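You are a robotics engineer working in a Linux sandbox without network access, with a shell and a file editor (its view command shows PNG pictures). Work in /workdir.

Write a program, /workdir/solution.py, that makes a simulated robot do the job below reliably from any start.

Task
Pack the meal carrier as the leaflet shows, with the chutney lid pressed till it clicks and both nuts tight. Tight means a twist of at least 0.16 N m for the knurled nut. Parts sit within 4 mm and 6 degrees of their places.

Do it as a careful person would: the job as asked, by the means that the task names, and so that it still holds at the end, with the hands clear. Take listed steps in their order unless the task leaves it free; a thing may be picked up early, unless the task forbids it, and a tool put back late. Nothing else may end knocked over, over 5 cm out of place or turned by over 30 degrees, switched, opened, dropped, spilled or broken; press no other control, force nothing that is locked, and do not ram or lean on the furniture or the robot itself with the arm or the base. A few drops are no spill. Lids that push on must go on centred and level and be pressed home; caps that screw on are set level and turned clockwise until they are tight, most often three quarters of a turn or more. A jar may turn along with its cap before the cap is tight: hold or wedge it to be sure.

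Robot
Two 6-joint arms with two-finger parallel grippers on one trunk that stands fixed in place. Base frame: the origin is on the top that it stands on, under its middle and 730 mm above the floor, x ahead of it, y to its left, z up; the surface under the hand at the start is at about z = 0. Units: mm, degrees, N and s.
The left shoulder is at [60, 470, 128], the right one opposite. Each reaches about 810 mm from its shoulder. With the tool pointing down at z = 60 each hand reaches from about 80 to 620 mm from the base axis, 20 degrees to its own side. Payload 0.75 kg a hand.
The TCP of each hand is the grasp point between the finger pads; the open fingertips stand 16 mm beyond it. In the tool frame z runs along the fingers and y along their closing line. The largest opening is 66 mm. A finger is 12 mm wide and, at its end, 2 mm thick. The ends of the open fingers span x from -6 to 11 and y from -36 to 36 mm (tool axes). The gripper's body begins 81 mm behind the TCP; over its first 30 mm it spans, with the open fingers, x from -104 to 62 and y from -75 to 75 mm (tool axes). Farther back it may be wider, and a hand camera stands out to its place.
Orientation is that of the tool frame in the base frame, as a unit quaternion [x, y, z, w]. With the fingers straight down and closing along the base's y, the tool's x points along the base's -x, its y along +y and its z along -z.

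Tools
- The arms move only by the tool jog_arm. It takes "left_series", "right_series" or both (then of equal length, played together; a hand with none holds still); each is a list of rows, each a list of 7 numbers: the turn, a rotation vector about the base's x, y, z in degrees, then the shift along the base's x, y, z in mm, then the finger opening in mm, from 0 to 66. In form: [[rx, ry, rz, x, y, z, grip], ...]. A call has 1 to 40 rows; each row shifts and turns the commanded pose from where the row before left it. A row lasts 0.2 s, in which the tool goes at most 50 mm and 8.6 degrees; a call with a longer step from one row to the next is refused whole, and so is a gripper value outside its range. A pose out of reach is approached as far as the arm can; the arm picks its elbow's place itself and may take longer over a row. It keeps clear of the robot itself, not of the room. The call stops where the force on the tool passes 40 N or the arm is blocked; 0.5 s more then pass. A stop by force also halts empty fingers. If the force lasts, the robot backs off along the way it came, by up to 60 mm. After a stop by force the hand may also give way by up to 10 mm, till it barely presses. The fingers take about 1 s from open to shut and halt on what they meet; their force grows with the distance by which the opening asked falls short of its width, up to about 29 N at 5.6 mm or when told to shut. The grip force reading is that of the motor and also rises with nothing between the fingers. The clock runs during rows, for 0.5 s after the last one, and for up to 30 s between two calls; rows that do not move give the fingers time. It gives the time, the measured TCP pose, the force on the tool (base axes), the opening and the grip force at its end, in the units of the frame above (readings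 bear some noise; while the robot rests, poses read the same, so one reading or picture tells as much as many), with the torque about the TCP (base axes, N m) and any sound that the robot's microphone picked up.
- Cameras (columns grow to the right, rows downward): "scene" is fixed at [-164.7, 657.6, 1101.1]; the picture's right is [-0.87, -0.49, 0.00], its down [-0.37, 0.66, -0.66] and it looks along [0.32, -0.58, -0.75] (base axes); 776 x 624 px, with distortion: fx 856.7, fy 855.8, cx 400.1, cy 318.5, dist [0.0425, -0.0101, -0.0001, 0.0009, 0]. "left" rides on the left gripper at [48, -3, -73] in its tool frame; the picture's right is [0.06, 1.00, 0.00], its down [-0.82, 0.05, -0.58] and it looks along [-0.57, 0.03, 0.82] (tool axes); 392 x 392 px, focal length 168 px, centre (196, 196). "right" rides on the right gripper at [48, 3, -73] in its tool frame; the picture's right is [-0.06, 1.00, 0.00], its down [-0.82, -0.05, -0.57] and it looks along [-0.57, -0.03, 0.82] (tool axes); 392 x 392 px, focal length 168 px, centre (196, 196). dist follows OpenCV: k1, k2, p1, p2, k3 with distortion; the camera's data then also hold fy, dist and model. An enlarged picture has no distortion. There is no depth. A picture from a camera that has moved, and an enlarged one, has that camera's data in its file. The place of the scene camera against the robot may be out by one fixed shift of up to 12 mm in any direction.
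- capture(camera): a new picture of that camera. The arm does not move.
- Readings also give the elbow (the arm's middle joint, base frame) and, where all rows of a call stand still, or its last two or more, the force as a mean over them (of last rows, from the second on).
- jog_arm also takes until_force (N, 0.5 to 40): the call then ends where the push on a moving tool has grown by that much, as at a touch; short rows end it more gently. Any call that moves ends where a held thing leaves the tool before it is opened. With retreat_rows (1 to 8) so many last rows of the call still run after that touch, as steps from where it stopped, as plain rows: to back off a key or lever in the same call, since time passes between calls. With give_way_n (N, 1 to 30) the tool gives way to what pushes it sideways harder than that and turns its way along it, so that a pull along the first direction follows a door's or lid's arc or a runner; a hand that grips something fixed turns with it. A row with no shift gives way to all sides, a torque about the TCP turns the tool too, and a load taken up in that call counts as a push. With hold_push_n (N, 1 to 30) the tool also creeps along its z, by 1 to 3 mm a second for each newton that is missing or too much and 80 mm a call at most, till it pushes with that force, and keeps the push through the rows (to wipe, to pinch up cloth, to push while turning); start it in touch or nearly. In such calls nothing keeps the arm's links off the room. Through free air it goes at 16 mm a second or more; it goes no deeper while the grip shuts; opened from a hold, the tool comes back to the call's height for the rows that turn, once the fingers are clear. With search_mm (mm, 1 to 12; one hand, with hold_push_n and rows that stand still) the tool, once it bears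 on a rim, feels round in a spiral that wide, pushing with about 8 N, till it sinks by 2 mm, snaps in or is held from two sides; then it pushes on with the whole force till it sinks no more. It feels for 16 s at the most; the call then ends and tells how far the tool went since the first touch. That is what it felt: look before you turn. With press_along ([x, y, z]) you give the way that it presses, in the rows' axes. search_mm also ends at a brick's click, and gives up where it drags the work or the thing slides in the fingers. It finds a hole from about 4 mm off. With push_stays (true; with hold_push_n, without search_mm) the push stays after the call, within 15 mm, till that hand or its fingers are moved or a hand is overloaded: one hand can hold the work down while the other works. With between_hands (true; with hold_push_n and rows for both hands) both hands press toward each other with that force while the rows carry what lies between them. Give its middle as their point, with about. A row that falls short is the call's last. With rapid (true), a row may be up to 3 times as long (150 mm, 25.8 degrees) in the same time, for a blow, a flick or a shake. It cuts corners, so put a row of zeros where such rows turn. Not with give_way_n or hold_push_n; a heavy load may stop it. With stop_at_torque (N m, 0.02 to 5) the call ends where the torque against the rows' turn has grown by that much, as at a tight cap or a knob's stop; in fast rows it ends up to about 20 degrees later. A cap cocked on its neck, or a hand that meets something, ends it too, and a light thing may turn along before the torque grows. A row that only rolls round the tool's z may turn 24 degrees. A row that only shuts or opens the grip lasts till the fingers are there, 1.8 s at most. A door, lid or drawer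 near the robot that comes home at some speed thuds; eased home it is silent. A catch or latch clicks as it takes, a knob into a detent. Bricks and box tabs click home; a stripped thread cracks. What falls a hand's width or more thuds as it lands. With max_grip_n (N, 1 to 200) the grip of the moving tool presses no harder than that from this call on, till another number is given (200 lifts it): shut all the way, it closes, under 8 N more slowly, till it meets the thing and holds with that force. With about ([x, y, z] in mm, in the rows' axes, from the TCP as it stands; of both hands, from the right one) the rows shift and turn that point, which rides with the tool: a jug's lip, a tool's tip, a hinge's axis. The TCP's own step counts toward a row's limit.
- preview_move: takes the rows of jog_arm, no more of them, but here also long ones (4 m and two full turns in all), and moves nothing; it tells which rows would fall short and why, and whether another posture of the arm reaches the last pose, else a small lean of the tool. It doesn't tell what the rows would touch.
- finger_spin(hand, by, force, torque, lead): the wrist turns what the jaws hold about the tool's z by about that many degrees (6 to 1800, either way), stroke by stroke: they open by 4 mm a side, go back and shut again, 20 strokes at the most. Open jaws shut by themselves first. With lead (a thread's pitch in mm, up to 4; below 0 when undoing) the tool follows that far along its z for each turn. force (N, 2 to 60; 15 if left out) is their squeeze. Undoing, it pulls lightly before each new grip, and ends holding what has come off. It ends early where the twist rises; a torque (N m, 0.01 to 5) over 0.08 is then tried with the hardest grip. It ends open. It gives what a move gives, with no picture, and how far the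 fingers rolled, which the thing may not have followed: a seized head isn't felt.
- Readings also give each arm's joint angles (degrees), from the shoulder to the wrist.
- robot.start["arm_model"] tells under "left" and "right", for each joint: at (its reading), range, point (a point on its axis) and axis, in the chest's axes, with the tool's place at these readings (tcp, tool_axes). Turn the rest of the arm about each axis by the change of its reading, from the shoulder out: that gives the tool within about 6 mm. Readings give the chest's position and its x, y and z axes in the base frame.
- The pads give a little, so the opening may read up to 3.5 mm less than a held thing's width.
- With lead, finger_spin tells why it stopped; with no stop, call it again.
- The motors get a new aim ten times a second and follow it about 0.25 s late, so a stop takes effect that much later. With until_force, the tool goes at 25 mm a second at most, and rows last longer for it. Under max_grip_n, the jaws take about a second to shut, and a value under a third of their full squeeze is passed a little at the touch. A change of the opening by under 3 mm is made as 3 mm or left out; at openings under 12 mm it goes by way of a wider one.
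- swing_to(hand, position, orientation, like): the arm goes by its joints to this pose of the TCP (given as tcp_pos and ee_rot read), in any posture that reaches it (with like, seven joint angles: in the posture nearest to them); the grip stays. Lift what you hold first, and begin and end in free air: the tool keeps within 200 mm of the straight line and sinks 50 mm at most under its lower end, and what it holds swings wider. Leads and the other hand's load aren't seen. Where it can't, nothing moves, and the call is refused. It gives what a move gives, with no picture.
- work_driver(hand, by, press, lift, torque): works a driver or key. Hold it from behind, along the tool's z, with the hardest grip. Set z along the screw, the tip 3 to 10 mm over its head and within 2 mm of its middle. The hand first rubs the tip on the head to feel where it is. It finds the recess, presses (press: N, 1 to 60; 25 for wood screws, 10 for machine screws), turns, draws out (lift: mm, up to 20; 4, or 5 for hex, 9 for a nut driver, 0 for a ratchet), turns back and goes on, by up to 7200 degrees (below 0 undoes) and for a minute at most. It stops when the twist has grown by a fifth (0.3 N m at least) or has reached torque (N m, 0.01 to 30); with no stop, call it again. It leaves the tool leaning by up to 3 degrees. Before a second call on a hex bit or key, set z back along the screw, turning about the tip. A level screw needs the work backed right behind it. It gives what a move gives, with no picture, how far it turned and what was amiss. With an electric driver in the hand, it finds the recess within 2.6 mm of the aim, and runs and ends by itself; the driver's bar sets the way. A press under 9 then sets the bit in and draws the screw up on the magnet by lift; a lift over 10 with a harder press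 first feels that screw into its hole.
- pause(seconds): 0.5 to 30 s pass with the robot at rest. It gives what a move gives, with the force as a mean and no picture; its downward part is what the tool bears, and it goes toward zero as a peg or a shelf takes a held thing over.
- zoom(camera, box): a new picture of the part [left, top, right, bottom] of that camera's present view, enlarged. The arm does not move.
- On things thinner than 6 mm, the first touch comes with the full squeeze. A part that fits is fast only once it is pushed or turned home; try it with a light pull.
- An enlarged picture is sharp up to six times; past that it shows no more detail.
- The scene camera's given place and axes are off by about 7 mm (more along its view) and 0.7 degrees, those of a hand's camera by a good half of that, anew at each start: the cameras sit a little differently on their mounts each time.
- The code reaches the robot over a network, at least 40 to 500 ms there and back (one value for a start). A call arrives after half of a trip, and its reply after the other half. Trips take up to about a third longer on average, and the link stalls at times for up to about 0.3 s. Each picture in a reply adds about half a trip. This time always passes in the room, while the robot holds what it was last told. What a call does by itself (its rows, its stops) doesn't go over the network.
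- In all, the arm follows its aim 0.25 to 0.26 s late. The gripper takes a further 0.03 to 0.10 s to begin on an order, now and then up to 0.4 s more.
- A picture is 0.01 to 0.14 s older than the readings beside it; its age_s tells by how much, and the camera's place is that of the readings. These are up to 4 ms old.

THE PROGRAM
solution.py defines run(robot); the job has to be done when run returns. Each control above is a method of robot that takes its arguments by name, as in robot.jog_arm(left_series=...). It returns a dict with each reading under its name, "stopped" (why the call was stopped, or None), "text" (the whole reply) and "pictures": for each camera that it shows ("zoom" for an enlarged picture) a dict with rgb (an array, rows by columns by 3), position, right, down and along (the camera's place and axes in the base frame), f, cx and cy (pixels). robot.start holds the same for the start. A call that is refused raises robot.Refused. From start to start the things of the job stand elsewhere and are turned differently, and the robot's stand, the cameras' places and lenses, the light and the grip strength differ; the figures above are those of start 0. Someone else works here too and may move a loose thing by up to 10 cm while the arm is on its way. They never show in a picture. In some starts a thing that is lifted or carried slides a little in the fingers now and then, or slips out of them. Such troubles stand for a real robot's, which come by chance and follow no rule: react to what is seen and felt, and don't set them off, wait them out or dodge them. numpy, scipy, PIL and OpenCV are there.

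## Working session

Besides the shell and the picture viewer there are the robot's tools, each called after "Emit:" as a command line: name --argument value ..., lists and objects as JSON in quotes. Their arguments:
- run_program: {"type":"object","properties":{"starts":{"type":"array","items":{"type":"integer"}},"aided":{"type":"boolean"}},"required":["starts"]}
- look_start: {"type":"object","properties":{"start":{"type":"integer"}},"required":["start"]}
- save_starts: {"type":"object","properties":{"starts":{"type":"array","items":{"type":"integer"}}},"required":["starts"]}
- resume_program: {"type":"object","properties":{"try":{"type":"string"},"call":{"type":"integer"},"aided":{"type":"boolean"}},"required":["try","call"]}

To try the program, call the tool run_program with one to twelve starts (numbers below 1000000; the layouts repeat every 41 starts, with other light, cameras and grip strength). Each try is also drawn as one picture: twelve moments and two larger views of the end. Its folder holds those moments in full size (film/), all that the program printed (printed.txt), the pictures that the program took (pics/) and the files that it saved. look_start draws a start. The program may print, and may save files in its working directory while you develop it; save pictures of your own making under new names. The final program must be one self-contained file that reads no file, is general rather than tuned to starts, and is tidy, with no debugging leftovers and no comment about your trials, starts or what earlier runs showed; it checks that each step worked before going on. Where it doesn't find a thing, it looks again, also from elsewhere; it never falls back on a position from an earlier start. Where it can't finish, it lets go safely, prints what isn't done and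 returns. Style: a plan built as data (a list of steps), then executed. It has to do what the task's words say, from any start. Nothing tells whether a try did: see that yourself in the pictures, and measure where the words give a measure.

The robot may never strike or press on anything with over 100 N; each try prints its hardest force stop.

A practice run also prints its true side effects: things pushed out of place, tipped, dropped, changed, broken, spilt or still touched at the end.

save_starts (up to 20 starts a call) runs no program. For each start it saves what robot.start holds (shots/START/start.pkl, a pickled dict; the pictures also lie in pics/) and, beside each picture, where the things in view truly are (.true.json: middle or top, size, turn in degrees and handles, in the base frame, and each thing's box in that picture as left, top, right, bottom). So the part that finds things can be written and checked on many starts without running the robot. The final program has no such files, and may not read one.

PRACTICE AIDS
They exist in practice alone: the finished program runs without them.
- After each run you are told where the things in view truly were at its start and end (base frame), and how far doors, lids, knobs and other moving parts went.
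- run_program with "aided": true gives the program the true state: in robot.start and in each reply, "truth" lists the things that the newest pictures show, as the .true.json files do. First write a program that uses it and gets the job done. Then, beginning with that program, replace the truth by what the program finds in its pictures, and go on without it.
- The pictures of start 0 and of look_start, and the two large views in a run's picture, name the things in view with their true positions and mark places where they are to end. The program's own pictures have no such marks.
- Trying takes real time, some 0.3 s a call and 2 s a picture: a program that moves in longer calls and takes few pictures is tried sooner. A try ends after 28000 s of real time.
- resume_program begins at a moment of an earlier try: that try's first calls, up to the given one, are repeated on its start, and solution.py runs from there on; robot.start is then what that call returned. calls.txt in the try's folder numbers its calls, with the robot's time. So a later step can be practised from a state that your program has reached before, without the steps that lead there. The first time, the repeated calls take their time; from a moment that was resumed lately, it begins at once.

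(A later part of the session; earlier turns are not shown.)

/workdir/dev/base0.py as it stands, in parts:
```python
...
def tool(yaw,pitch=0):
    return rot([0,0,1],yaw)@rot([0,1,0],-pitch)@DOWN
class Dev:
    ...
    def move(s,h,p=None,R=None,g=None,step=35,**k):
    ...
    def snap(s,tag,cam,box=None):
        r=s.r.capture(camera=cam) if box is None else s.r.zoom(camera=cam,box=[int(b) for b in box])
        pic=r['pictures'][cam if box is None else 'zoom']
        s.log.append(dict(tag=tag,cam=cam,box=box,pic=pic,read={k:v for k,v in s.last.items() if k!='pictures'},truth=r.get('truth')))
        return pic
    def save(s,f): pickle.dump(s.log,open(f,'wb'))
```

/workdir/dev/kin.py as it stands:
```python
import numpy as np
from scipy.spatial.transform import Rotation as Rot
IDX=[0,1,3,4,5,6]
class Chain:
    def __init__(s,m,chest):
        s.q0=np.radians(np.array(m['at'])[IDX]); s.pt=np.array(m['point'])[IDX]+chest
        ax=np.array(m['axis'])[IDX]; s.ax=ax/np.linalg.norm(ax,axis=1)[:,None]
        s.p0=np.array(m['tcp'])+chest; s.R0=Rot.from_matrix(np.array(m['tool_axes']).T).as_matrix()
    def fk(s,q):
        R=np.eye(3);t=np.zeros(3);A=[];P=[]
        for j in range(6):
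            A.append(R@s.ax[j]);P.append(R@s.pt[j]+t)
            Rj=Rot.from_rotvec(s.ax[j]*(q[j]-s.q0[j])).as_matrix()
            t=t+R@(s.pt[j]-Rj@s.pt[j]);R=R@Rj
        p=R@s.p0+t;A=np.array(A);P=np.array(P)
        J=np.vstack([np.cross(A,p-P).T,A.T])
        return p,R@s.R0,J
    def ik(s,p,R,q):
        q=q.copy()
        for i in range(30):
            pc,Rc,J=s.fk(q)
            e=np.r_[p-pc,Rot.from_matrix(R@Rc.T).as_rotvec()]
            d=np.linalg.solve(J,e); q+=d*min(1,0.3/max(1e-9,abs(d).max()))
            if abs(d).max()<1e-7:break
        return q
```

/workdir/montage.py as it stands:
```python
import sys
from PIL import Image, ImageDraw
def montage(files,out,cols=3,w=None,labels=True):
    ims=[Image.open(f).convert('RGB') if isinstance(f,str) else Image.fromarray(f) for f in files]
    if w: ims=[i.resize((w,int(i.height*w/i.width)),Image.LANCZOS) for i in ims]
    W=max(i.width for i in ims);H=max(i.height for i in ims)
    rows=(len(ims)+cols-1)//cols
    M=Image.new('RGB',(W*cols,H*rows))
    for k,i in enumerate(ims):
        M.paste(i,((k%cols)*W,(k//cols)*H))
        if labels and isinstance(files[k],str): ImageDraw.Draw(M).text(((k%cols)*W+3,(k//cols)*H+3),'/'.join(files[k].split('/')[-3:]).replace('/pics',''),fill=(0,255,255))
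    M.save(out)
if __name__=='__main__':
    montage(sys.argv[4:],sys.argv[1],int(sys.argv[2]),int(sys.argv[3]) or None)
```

View /tmp/m.png

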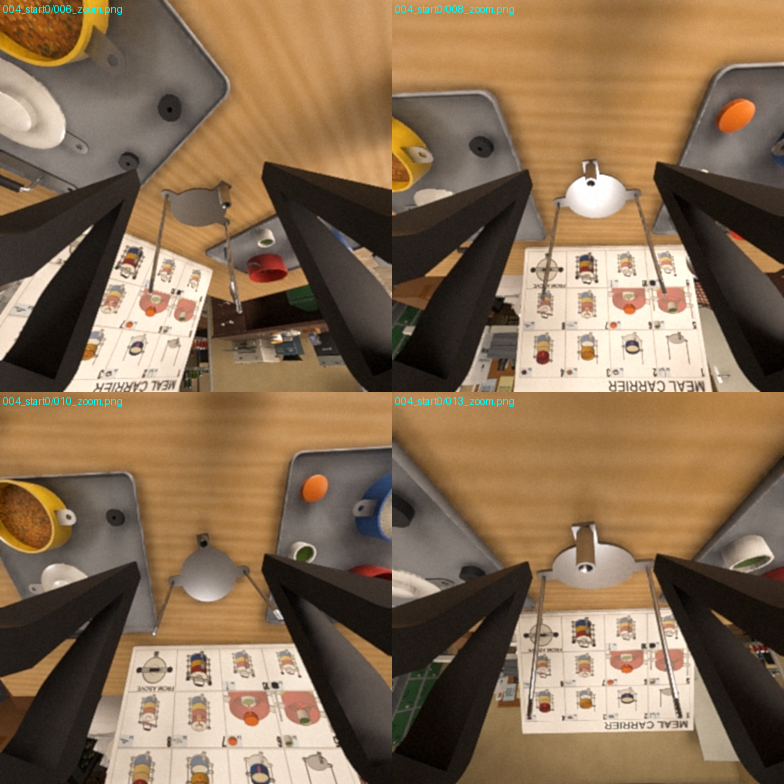

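View /tmp/m2.png

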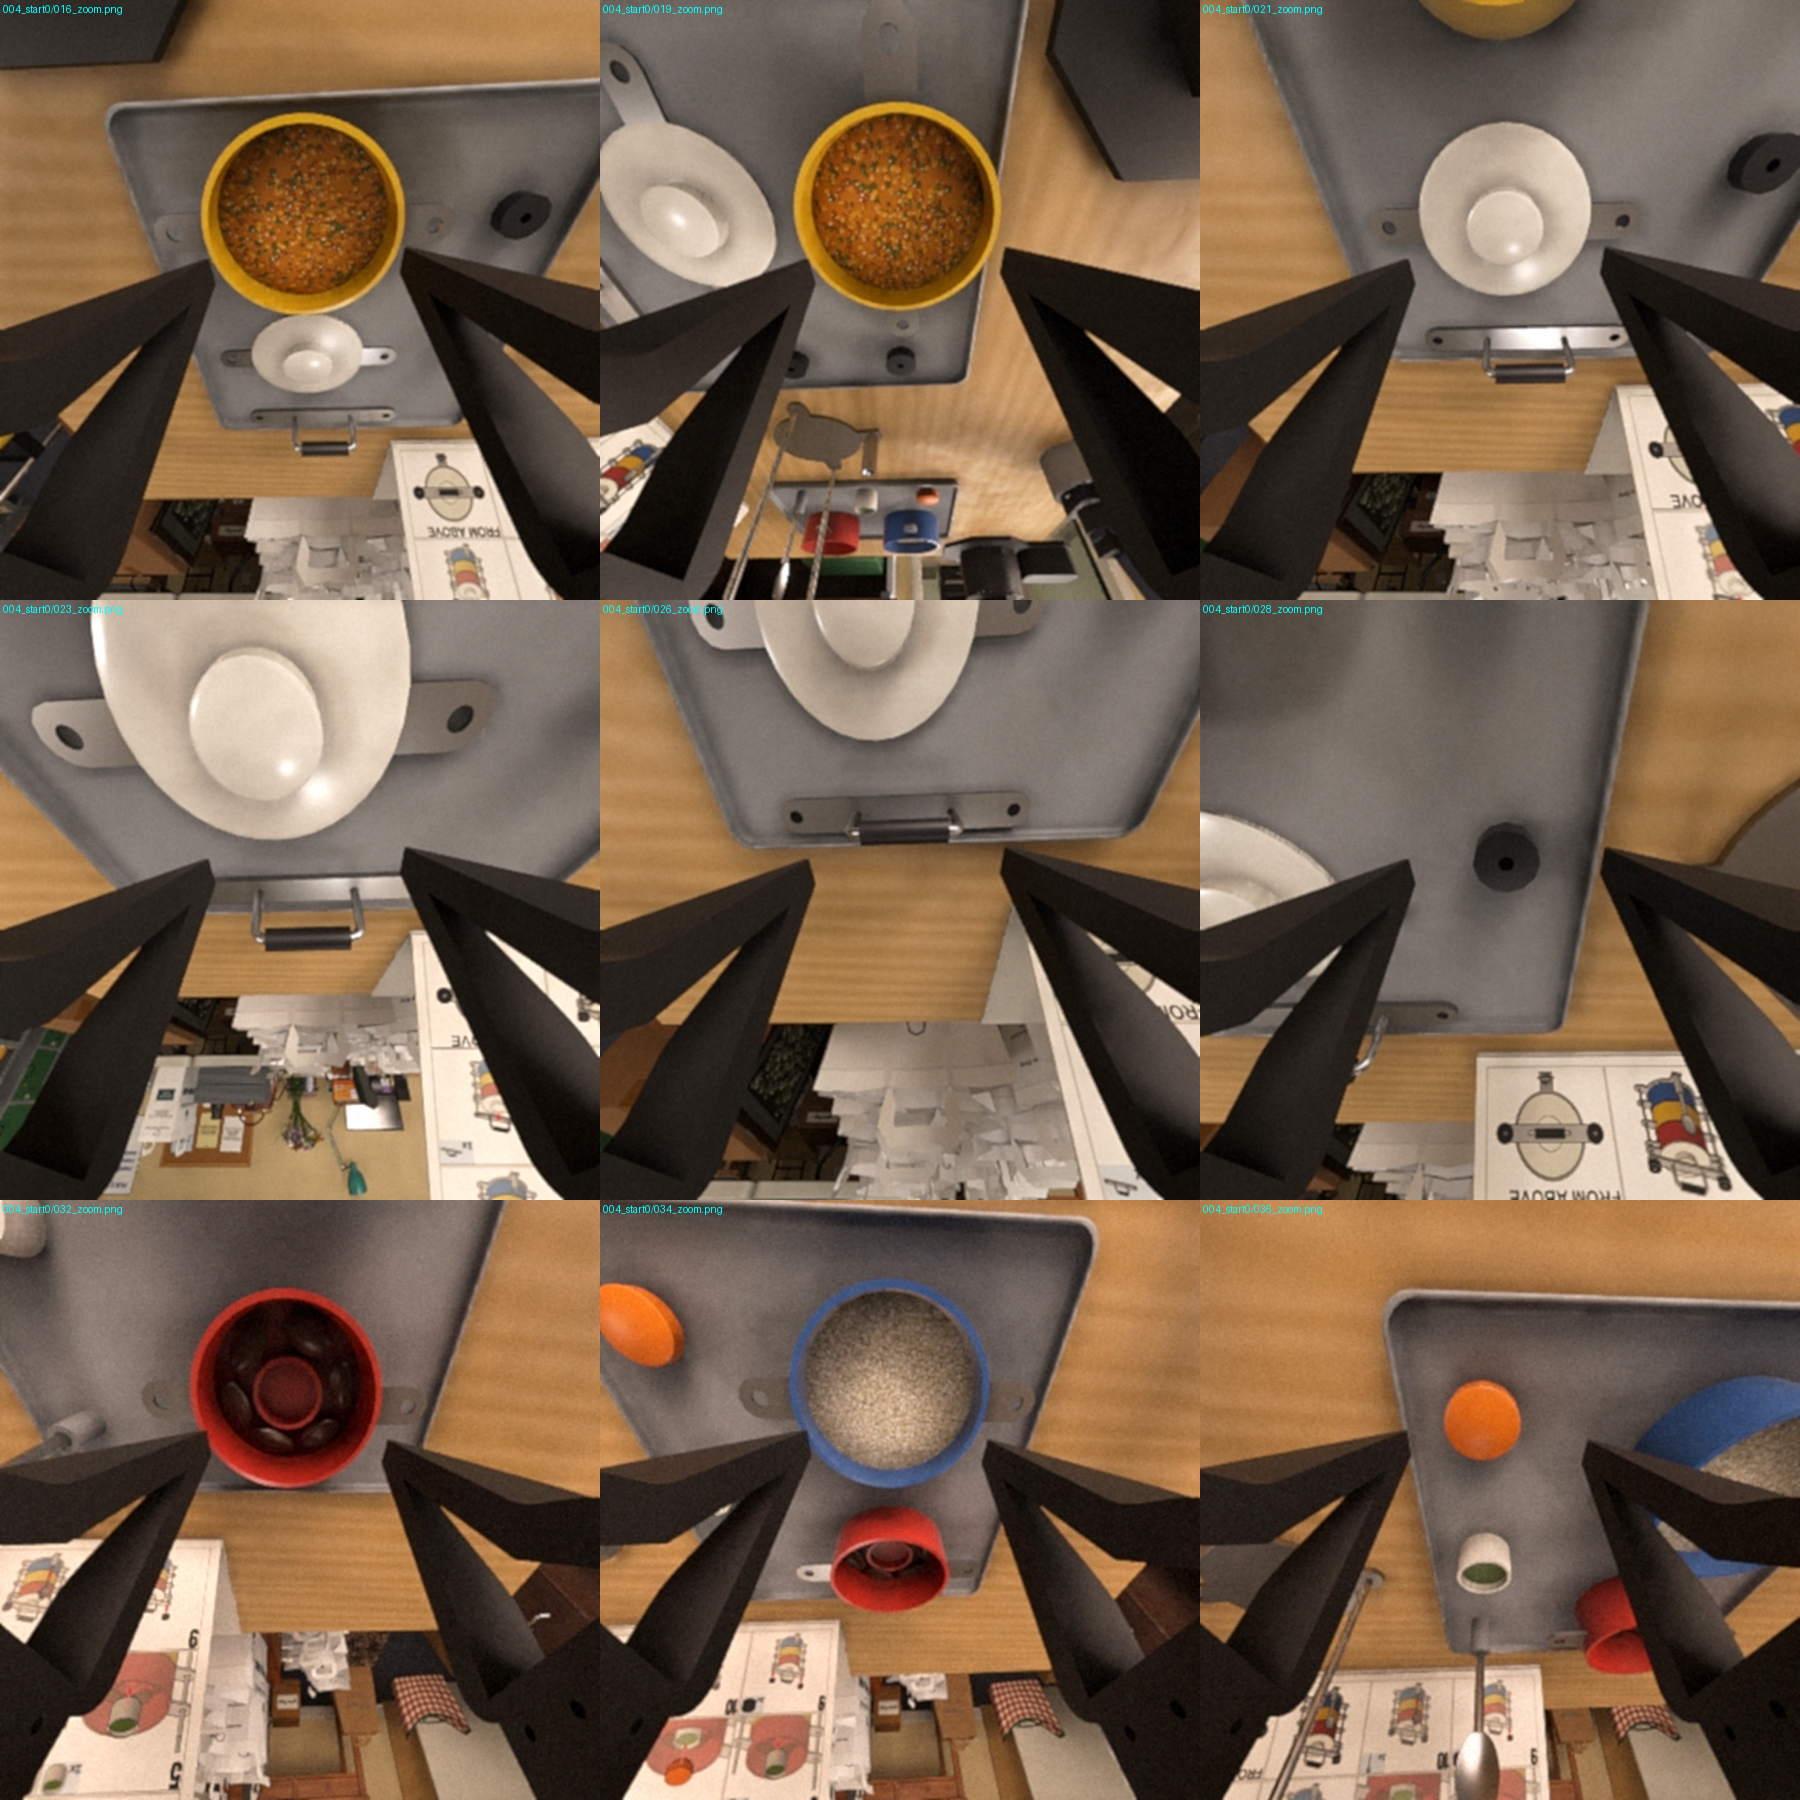

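View /tmp/m3.png

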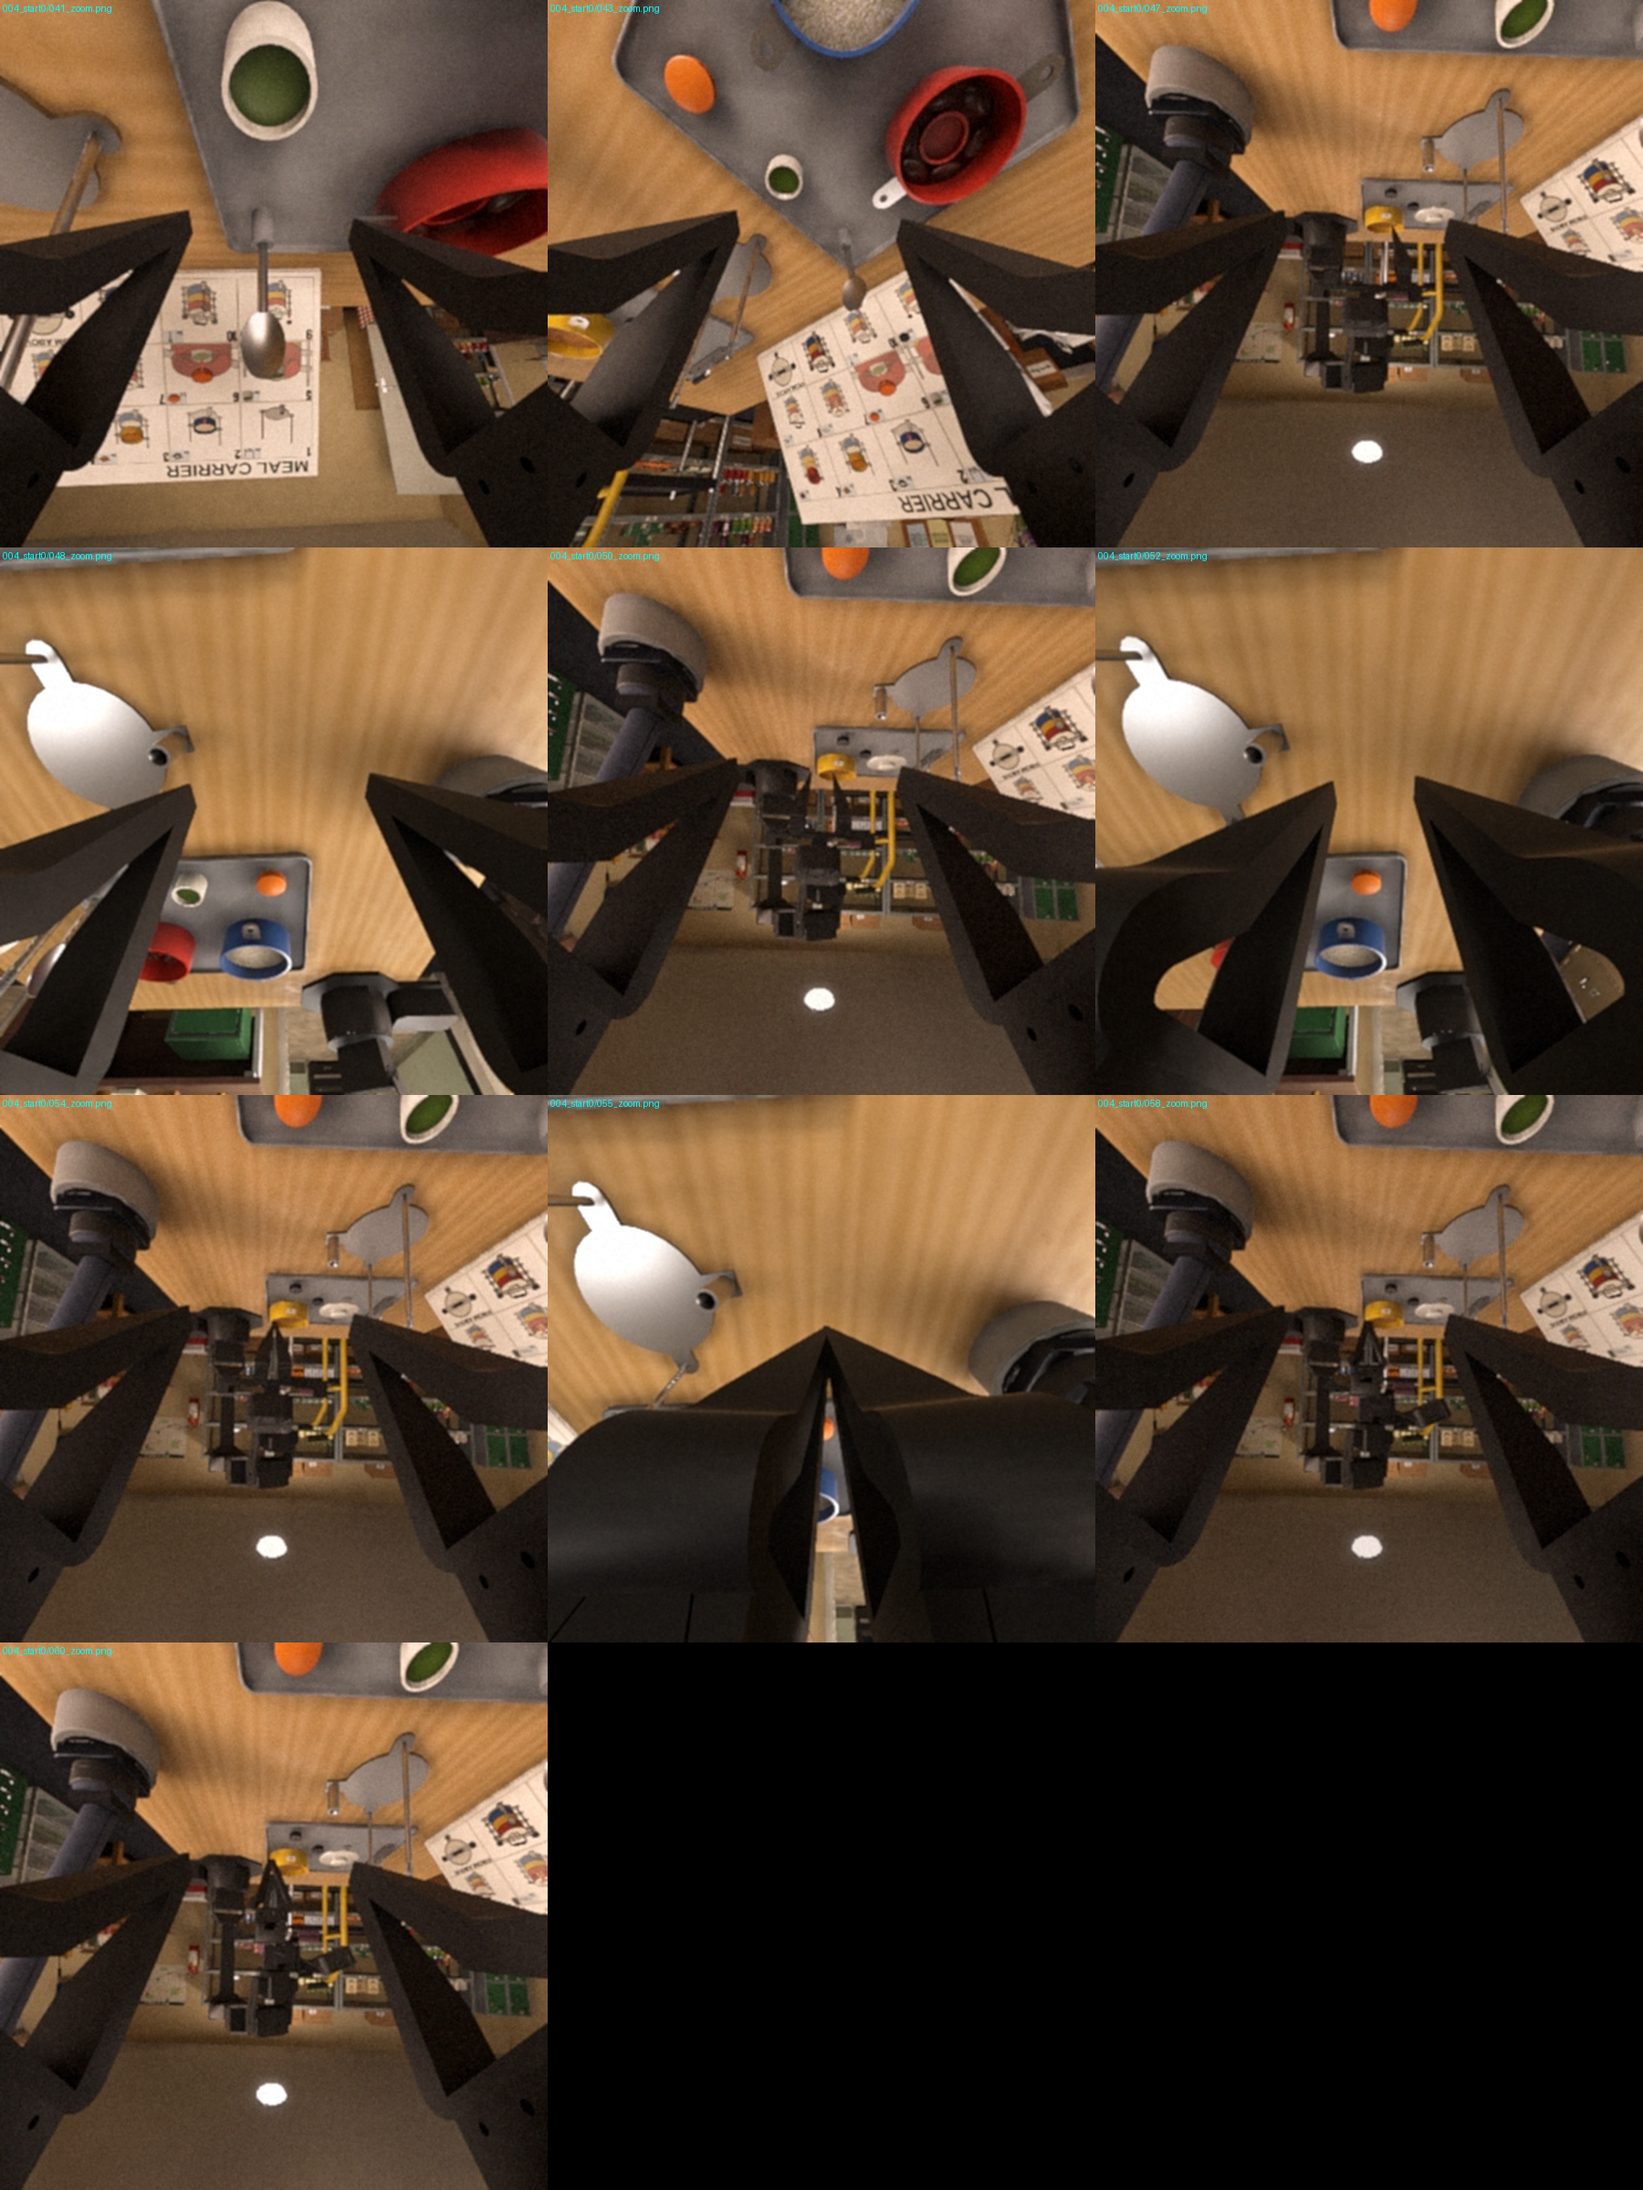

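```bash
cd /workdir
python3 - <<'EOF'
import pickle
L=pickle.load(open('/workdir/runs/004_start0/exp2.pkl','rb'))
for e in L[:14]:
    print(e['tag'],e['read']['clock'],e['read']['right_tcp_pos'],[t['centre'] for t in (e['truth'] or []) if 'nut' in t['name']])
EOF
cat dev/base0.py - > solution.py <<'EOF'
def proj(pic,P):
    v=np.array(P)-pic['position']
    return np.array([v@pic['right'],v@pic['down']])/(v@pic['along'])*pic['f']+[pic['cx'],pic['cy']]
def run(robot):
    d=Dev(robot)
    d.move('left',[250,560,300],tool(20));d.move('right',[60,-250,330],tool(90))
    pic=d.snap('all','scene')
    T={}
    for t in robot.start['truth']+d.log[-1]['truth']: T[t['name'],tuple(t['centre'])]=t
    def z(tag,P,size):
        u=proj(pic,P);dist=np.linalg.norm(np.array(P)-pic['position']);h=max(52,size/dist*pic['f']/2);w=h*776/624
        b=[max(0,u[0]-w),max(0,u[1]-h),min(776,u[0]+w),min(624,u[1]+h)]
        if b[2]-b[0]>30 and b[3]-b[1]>30: d.snap(tag,'scene',b)
    for (n,c),t in T.items():
        if 'tray' in n or 'leaf' in n: continue
        if 'frame' in n:
            z('fbase',[c[0],c[1],15],150);z('ftop',[c[0]+15,c[1],150],150)
        else: z(n,c,max(t['size'])*.9)
    d.move('right',[200,-120,120],tool(0),g=66);z('g',[200,-120,200],260)
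    d.move('right',R=tool(90));z('g',[200,-120,200],260)
    d.move('right',g=3);z('g',[200,-120,200],260);z('g',[200,-120,130],60)
    d.move('right',R=tool(0));z('g',[200,-120,200],260);z('g',[200,-120,130],60)
    d.save('exp3.pkl')
EOF
```

```text
frame 5.3 [213.7, -205.6, 171.6] [[241.0, -222.0, 12.0], [341.0, -222.0, 12.0]]
frame 5.3 [213.7, -205.6, 171.6] [[241.0, -222.0, 12.0], [341.0, -222.0, 12.0]]
frame 7.7 [187.9, -75.0, 167.9] [[241.0, -222.0, 12.0], [341.0, -222.0, 12.0]]
frame 9.5 [269.7, -81.2, 248.3] [[241.0, -222.0, 12.0], [341.0, -222.0, 12.0]]
frame 11.5 [228.2, -70.7, 91.9] [[241.0, -222.0, 12.0], [341.0, -222.0, 12.0]]
lentil 15.4 [234.8, -356.5, 112.3] [[241.0, -222.0, 12.0], [341.0, -222.0, 12.0]]
lentil 18.8 [235.1, -358.4, 111.9] [[241.0, -222.0, 12.0], [341.0, -222.0, 12.0]]
lid 22.3 [365.3, -356.7, 99.9] [[241.0, -222.0, 12.0], [341.0, -222.0, 12.0]]
handle 23.7 [397.5, -341.9, 66.9] [[241.0, -222.0, 12.0], [341.0, -222.0, 12.0]]
handle 25.1 [461.3, -341.2, 117.4] [[241.0, -222.0, 12.0], [341.0, -222.0, 12.0]]
nut 27.1 [338.6, -223.0, 49.6] [[241.0, -222.0, 12.0], [340.0, -223.0, 12.0]]
date 31.0 [299.8, -250.1, 243.6] [[241.0, -222.0, 12.0], [302.0, -285.0, 12.0]]
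rice 32.9 [299.8, -250.0, 244.1] [[241.0, -222.0, 12.0], [302.0, -285.0, 12.0]]
clid 34.7 [299.8, -250.1, 244.8] [[241.0, -222.0, 12.0], [302.0, -285.0, 12.0]]
```

Emit:
run_program --starts '[13,14,18]' --aided true

```text
start 13: the program ran to its end; ended at 28 s after 25 calls; force stops 0; side effects: none; picture: runs/005_start13/film.png
truly, at the start (base frame, mm): meal carrier frame middle [362.0, -55.0, 84.0], turned -88.0 degrees; rice meal tin middle [275.0, 245.0, 25.0], turned -93.0 degrees; lentil meal tin middle [239.0, -355.0, 25.0], turned -93.0 degrees; date meal tin middle [425.0, 238.0, 25.0], turned -93.0 degrees; chutney pot middle [338.0, 107.0, 17.0], turned -93.0 degrees; meal carrier lid middle [373.0, -362.0, 12.0], turned -93.0 degrees; carrying handle middle [468.0, -352.0, 28.0], turned -93.0 degrees; carrier spoon middle [443.0, 97.0, 67.0], turned -93.0 degrees; chutney lid middle [238.0, 112.0, 12.0], turned -93.0 degrees; knurled nut middle [250.0, -220.0, 12.0], turned -93.0 degrees; knurled nut middle [350.0, -226.0, 12.0], turned -93.0 degrees; meal tin tray middle [348.0, 207.0, 17.0], turned -93.0 degrees; carrier parts tray middle [335.0, -325.0, 6.0], turned -93.0 degrees; meal carrier leaflet middle [630.0, -43.0, 133.0], turned -90.0 degrees
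truly, at the end (base frame, mm): meal carrier frame middle [362.0, -55.0, 84.0], turned -88.0 degrees; rice meal tin middle [275.0, 245.0, 25.0], turned -93.0 degrees; lentil meal tin middle [239.0, -355.0, 25.0], turned -93.0 degrees; date meal tin middle [425.0, 238.0, 25.0], turned -93.0 degrees; chutney pot middle [338.0, 107.0, 17.0], turned -93.0 degrees; meal carrier lid middle [373.0, -362.0, 12.0], turned -93.0 degrees; carrying handle middle [468.0, -352.0, 28.0], turned -93.0 degrees; carrier spoon middle [443.0, 97.0, 67.0], turned -93.0 degrees; chutney lid middle [238.0, 112.0, 12.0], turned -93.0 degrees; knurled nut middle [250.0, -220.0, 12.0], turned -93.0 degrees; knurled nut middle [350.0, -226.0, 12.0], turned -93.0 degrees; carrier parts tray middle [335.0, -325.0, 6.0], turned -93.0 degrees; meal tin tray middle [348.0, 207.0, 17.0], turned -93.0 degrees; meal carrier leaflet middle [630.0, -43.0, 133.0], turned -90.0 degrees
left [250. 560. 300.] -> [248.2, 558.6, 308.6] [-25.5, -26.1, 0.0, 99.7, 0.3, 106.7, -5.8] [-2.5, -1.6, -3.2] 66.0 None []
right [  60. -250.  330.] -> [61.3, -248.8, 333.2] [89.6, -22.2, 0.0, 91.8, 0.0, 111.0, 0.0] [0.3, -2.0, -2.2] 66.0 None []
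right [ 200. -120.  120.] -> [195.8, -125.6, 119.7] [68.6, 6.3, 0.0, 103.3, -0.3, 71.8, 68.1] [-1.0, -2.9, -0.8] 66.0 None []
right [ 200. -120.  120.] -> [198.3, -122.5, 118.7] [68.3, 6.7, 0.0, 102.8, 0.0, 71.3, -22.0] [0.2, 0.0, -0.4] 66.0 None []
right [ 200. -120.  120.] -> [198.4, -122.4, 118.7] [68.3, 6.7, 0.0, 102.8, 0.0, 71.3, -22.2] [-0.1, -0.5, -0.9] 2.6 None []
right [ 200. -120.  120.] -> [199.2, -122.6, 119.1] [68.3, 6.7, 0.0, 102.8, -0.2, 71.3, 67.9] [0.2, 0.0, 0.3] 2.6 None []

start 14: the program ran to its end; ended at 28 s after 25 calls; force stops 0; side effects: none; picture: runs/005_start14/film.png
truly, at the start (base frame, mm): meal carrier frame middle [350.0, -2.0, 84.0], turned -84.0 degrees; rice meal tin middle [257.0, 289.0, 25.0], turned -88.0 degrees; lentil meal tin middle [246.0, -304.0, 25.0], turned -92.0 degrees; date meal tin middle [407.0, 295.0, 25.0], turned -88.0 degrees; chutney pot middle [332.0, 157.0, 17.0], turned -88.0 degrees; meal carrier lid middle [380.0, -309.0, 12.0], turned -92.0 degrees; carrying handle middle [474.0, -298.0, 28.0], turned -92.0 degrees; carrier spoon middle [437.0, 156.0, 67.0], turned -88.0 degrees; chutney lid middle [232.0, 153.0, 12.0], turned -88.0 degrees; knurled nut middle [255.0, -169.0, 12.0], turned -92.0 degrees; knurled nut middle [355.0, -173.0, 12.0], turned -92.0 degrees; meal tin tray middle [333.0, 257.0, 17.0], turned -88.0 degrees; meal carrier leaflet middle [622.0, -17.0, 133.0], turned -89.0 degrees; carrier parts tray middle [341.0, -272.0, 6.0], turned -92.0 degrees
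truly, at the end (base frame, mm): meal carrier frame middle [350.0, -2.0, 84.0], turned -84.0 degrees; rice meal tin middle [257.0, 289.0, 25.0], turned -88.0 degrees; lentil meal tin middle [246.0, -304.0, 25.0], turned -92.0 degrees; date meal tin middle [407.0, 295.0, 25.0], turned -88.0 degrees; chutney pot middle [332.0, 157.0, 17.0], turned -88.0 degrees; meal carrier lid middle [380.0, -309.0, 12.0], turned -92.0 degrees; carrying handle middle [474.0, -298.0, 28.0], turned -92.0 degrees; carrier spoon middle [437.0, 156.0, 67.0], turned -88.0 degrees; chutney lid middle [232.0, 153.0, 12.0], turned -88.0 degrees; knurled nut middle [255.0, -169.0, 12.0], turned -92.0 degrees; knurled nut middle [355.0, -173.0, 12.0], turned -92.0 degrees; carrier parts tray middle [341.0, -272.0, 6.0], turned -92.0 degrees; meal tin tray middle [333.0, 257.0, 17.0], turned -88.0 degrees; meal carrier leaflet middle [622.0, -17.0, 133.0], turned -89.0 degrees
left [250. 560. 300.] -> [247.9, 558.2, 304.0] [-25.5, -26.3, 0.0, 100.8, 0.4, 106.1, -5.6] [-2.0, -1.4, -2.6] 66.0 None []
right [  60. -250.  330.] -> [59.9, -247.3, 332.5] [89.7, -21.9, 0.0, 91.7, 0.4, 110.9, 0.0] [0.7, 3.0, 2.9] 66.0 None []
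right [ 200. -120.  120.] -> [195.7, -125.3, 120.0] [68.5, 6.0, 0.0, 103.6, 0.0, 71.2, 67.6] [-1.2, -4.4, -0.5] 66.0 None []
right [ 200. -120.  120.] -> [197.7, -124.1, 119.9] [68.1, 6.2, 0.0, 103.2, 0.4, 71.2, -22.3] [-0.8, -2.0, 0.0] 66.0 None []
right [ 200. -120.  120.] -> [197.9, -124.6, 119.8] [68.0, 6.4, 0.0, 103.1, 0.4, 71.6, -22.5] [-1.1, -1.9, -0.4] 4.0 None []
right [ 200. -120.  120.] -> [199.5, -123.1, 119.9] [68.1, 6.4, 0.0, 103.0, 0.0, 71.1, 67.3] [0.8, 1.5, 0.1] 4.0 None []

start 18: the program ran to its end; ended at 23 s after 25 calls; force stops 0; side effects: none; picture: runs/005_start18/film.png
truly, at the start (base frame, mm): meal carrier frame middle [376.0, -69.0, 84.0], turned -70.0 degrees; rice meal tin middle [232.0, 242.0, 25.0], turned -81.0 degrees; lentil meal tin middle [248.0, -374.0, 25.0], turned -88.0 degrees; date meal tin middle [381.0, 265.0, 25.0], turned -81.0 degrees; chutney pot middle [323.0, 119.0, 17.0], turned -81.0 degrees; meal carrier lid middle [382.0, -369.0, 12.0], turned -88.0 degrees; carrying handle middle [475.0, -349.0, 28.0], turned -88.0 degrees; carrier spoon middle [427.0, 130.0, 67.0], turned -81.0 degrees; chutney lid middle [224.0, 104.0, 12.0], turned -81.0 degrees; knurled nut middle [246.0, -239.0, 12.0], turned -88.0 degrees; knurled nut middle [346.0, -235.0, 12.0], turned -88.0 degrees; meal tin tray middle [312.0, 219.0, 17.0], turned -81.0 degrees; meal carrier leaflet middle [617.0, -70.0, 133.0], turned -90.0 degrees; carrier parts tray middle [340.0, -335.0, 6.0], turned -88.0 degrees
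truly, at the end (base frame, mm): meal carrier frame middle [376.0, -69.0, 84.0], turned -70.0 degrees; rice meal tin middle [232.0, 242.0, 25.0], turned -81.0 degrees; lentil meal tin middle [248.0, -374.0, 25.0], turned -88.0 degrees; date meal tin middle [381.0, 265.0, 25.0], turned -81.0 degrees; chutney pot middle [323.0, 119.0, 17.0], turned -81.0 degrees; meal carrier lid middle [382.0, -369.0, 12.0], turned -88.0 degrees; carrying handle middle [475.0, -349.0, 28.0], turned -88.0 degrees; carrier spoon middle [427.0, 130.0, 67.0], turned -81.0 degrees; chutney lid middle [224.0, 104.0, 12.0], turned -81.0 degrees; knurled nut middle [246.0, -239.0, 12.0], turned -88.0 degrees; knurled nut middle [346.0, -235.0, 12.0], turned -88.0 degrees; carrier parts tray middle [340.0, -335.0, 6.0], turned -88.0 degrees; meal tin tray middle [312.0, 219.0, 17.0], turned -81.0 degrees; meal carrier leaflet middle [617.0, -70.0, 133.0], turned -90.0 degrees
left [250. 560. 300.] -> [248.0, 559.2, 305.6] [-25.6, -26.3, 0.0, 100.4, 0.3, 106.2, -6.1] [-1.2, -1.2, -3.2] 66.0 None []
right [  60. -250.  330.] -> [58.6, -250.2, 330.1] [90.3, -22.7, 0.0, 92.8, 0.0, 110.3, 0.7] [-0.2, 0.1, 1.7] 66.0 None []
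right [ 200. -120.  120.] -> [197.7, -127.0, 118.6] [68.1, 6.2, 0.0, 103.6, 0.0, 71.5, 67.6] [-0.9, -4.4, -0.2] 66.0 None []
right [ 200. -120.  120.] -> [199.0, -123.2, 118.7] [68.2, 6.6, 0.0, 103.0, 0.0, 71.1, -21.7] [-0.7, -2.8, 0.3] 66.0 None []
right [ 200. -120.  120.] -> [199.1, -123.0, 118.8] [68.2, 6.6, 0.0, 103.0, 0.0, 71.2, -21.7] [-0.2, -2.6, -0.1] 3.0 None []
right [ 200. -120.  120.] -> [199.3, -123.0, 118.8] [68.2, 6.7, 0.0, 102.9, 0.0, 71.2, 68.0] [1.0, -0.2, 0.8] 3.0 None []
```

```bash
cd /workdir; cat > /tmp/a.py <<'EOF'
import pickle,sys
sys.path.insert(0,'.')
from montage import montage
L={s:pickle.load(open(f'runs/005_start{s}/exp3.pkl','rb')) for s in (13,14,18)}
for s in L: print(s,[(i,e['tag']) for i,e in enumerate(L[s])])
g=lambda s,t:[e['pic']['rgb'] for e in L[s] if t in e['tag']]
montage(g(14,'g')[-6:],'/tmp/m.png',3,640)
montage([g(14,'fbase')[0],g(14,'ftop')[0],g(14,'lentil')[0],g(14,'carrier lid')[0],g(14,'handle')[0],g(18,'spoon')[0],g(18,'pot')[0],g(18,'chutney lid')[0],g(14,'nut')[0]],'/tmp/m2.png',3,640)
EOF
python3 /tmp/a.py
```

```text
13 [(0, 'all'), (1, 'fbase'), (2, 'ftop'), (3, 'rice meal tin'), (4, 'lentil meal tin'), (5, 'date meal tin'), (6, 'chutney pot'), (7, 'meal carrier lid'), (8, 'carrying handle'), (9, 'carrier spoon'), (10, 'chutney lid'), (11, 'knurled nut'), (12, 'knurled nut'), (13, 'g'), (14, 'g'), (15, 'g'), (16, 'g'), (17, 'g'), (18, 'g')]
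14 [(0, 'all'), (1, 'fbase'), (2, 'ftop'), (3, 'rice meal tin'), (4, 'lentil meal tin'), (5, 'date meal tin'), (6, 'chutney pot'), (7, 'meal carrier lid'), (8, 'carrying handle'), (9, 'carrier spoon'), (10, 'chutney lid'), (11, 'knurled nut'), (12, 'knurled nut'), (13, 'g'), (14, 'g'), (15, 'g'), (16, 'g'), (17, 'g'), (18, 'g')]
18 [(0, 'all'), (1, 'fbase'), (2, 'ftop'), (3, 'rice meal tin'), (4, 'lentil meal tin'), (5, 'date meal tin'), (6, 'chutney pot'), (7, 'meal carrier lid'), (8, 'carrying handle'), (9, 'carrier spoon'), (10, 'chutney lid'), (11, 'knurled nut'), (12, 'knurled nut'), (13, 'g'), (14, 'g'), (15, 'g'), (16, 'g'), (17, 'g'), (18, 'g')]
```

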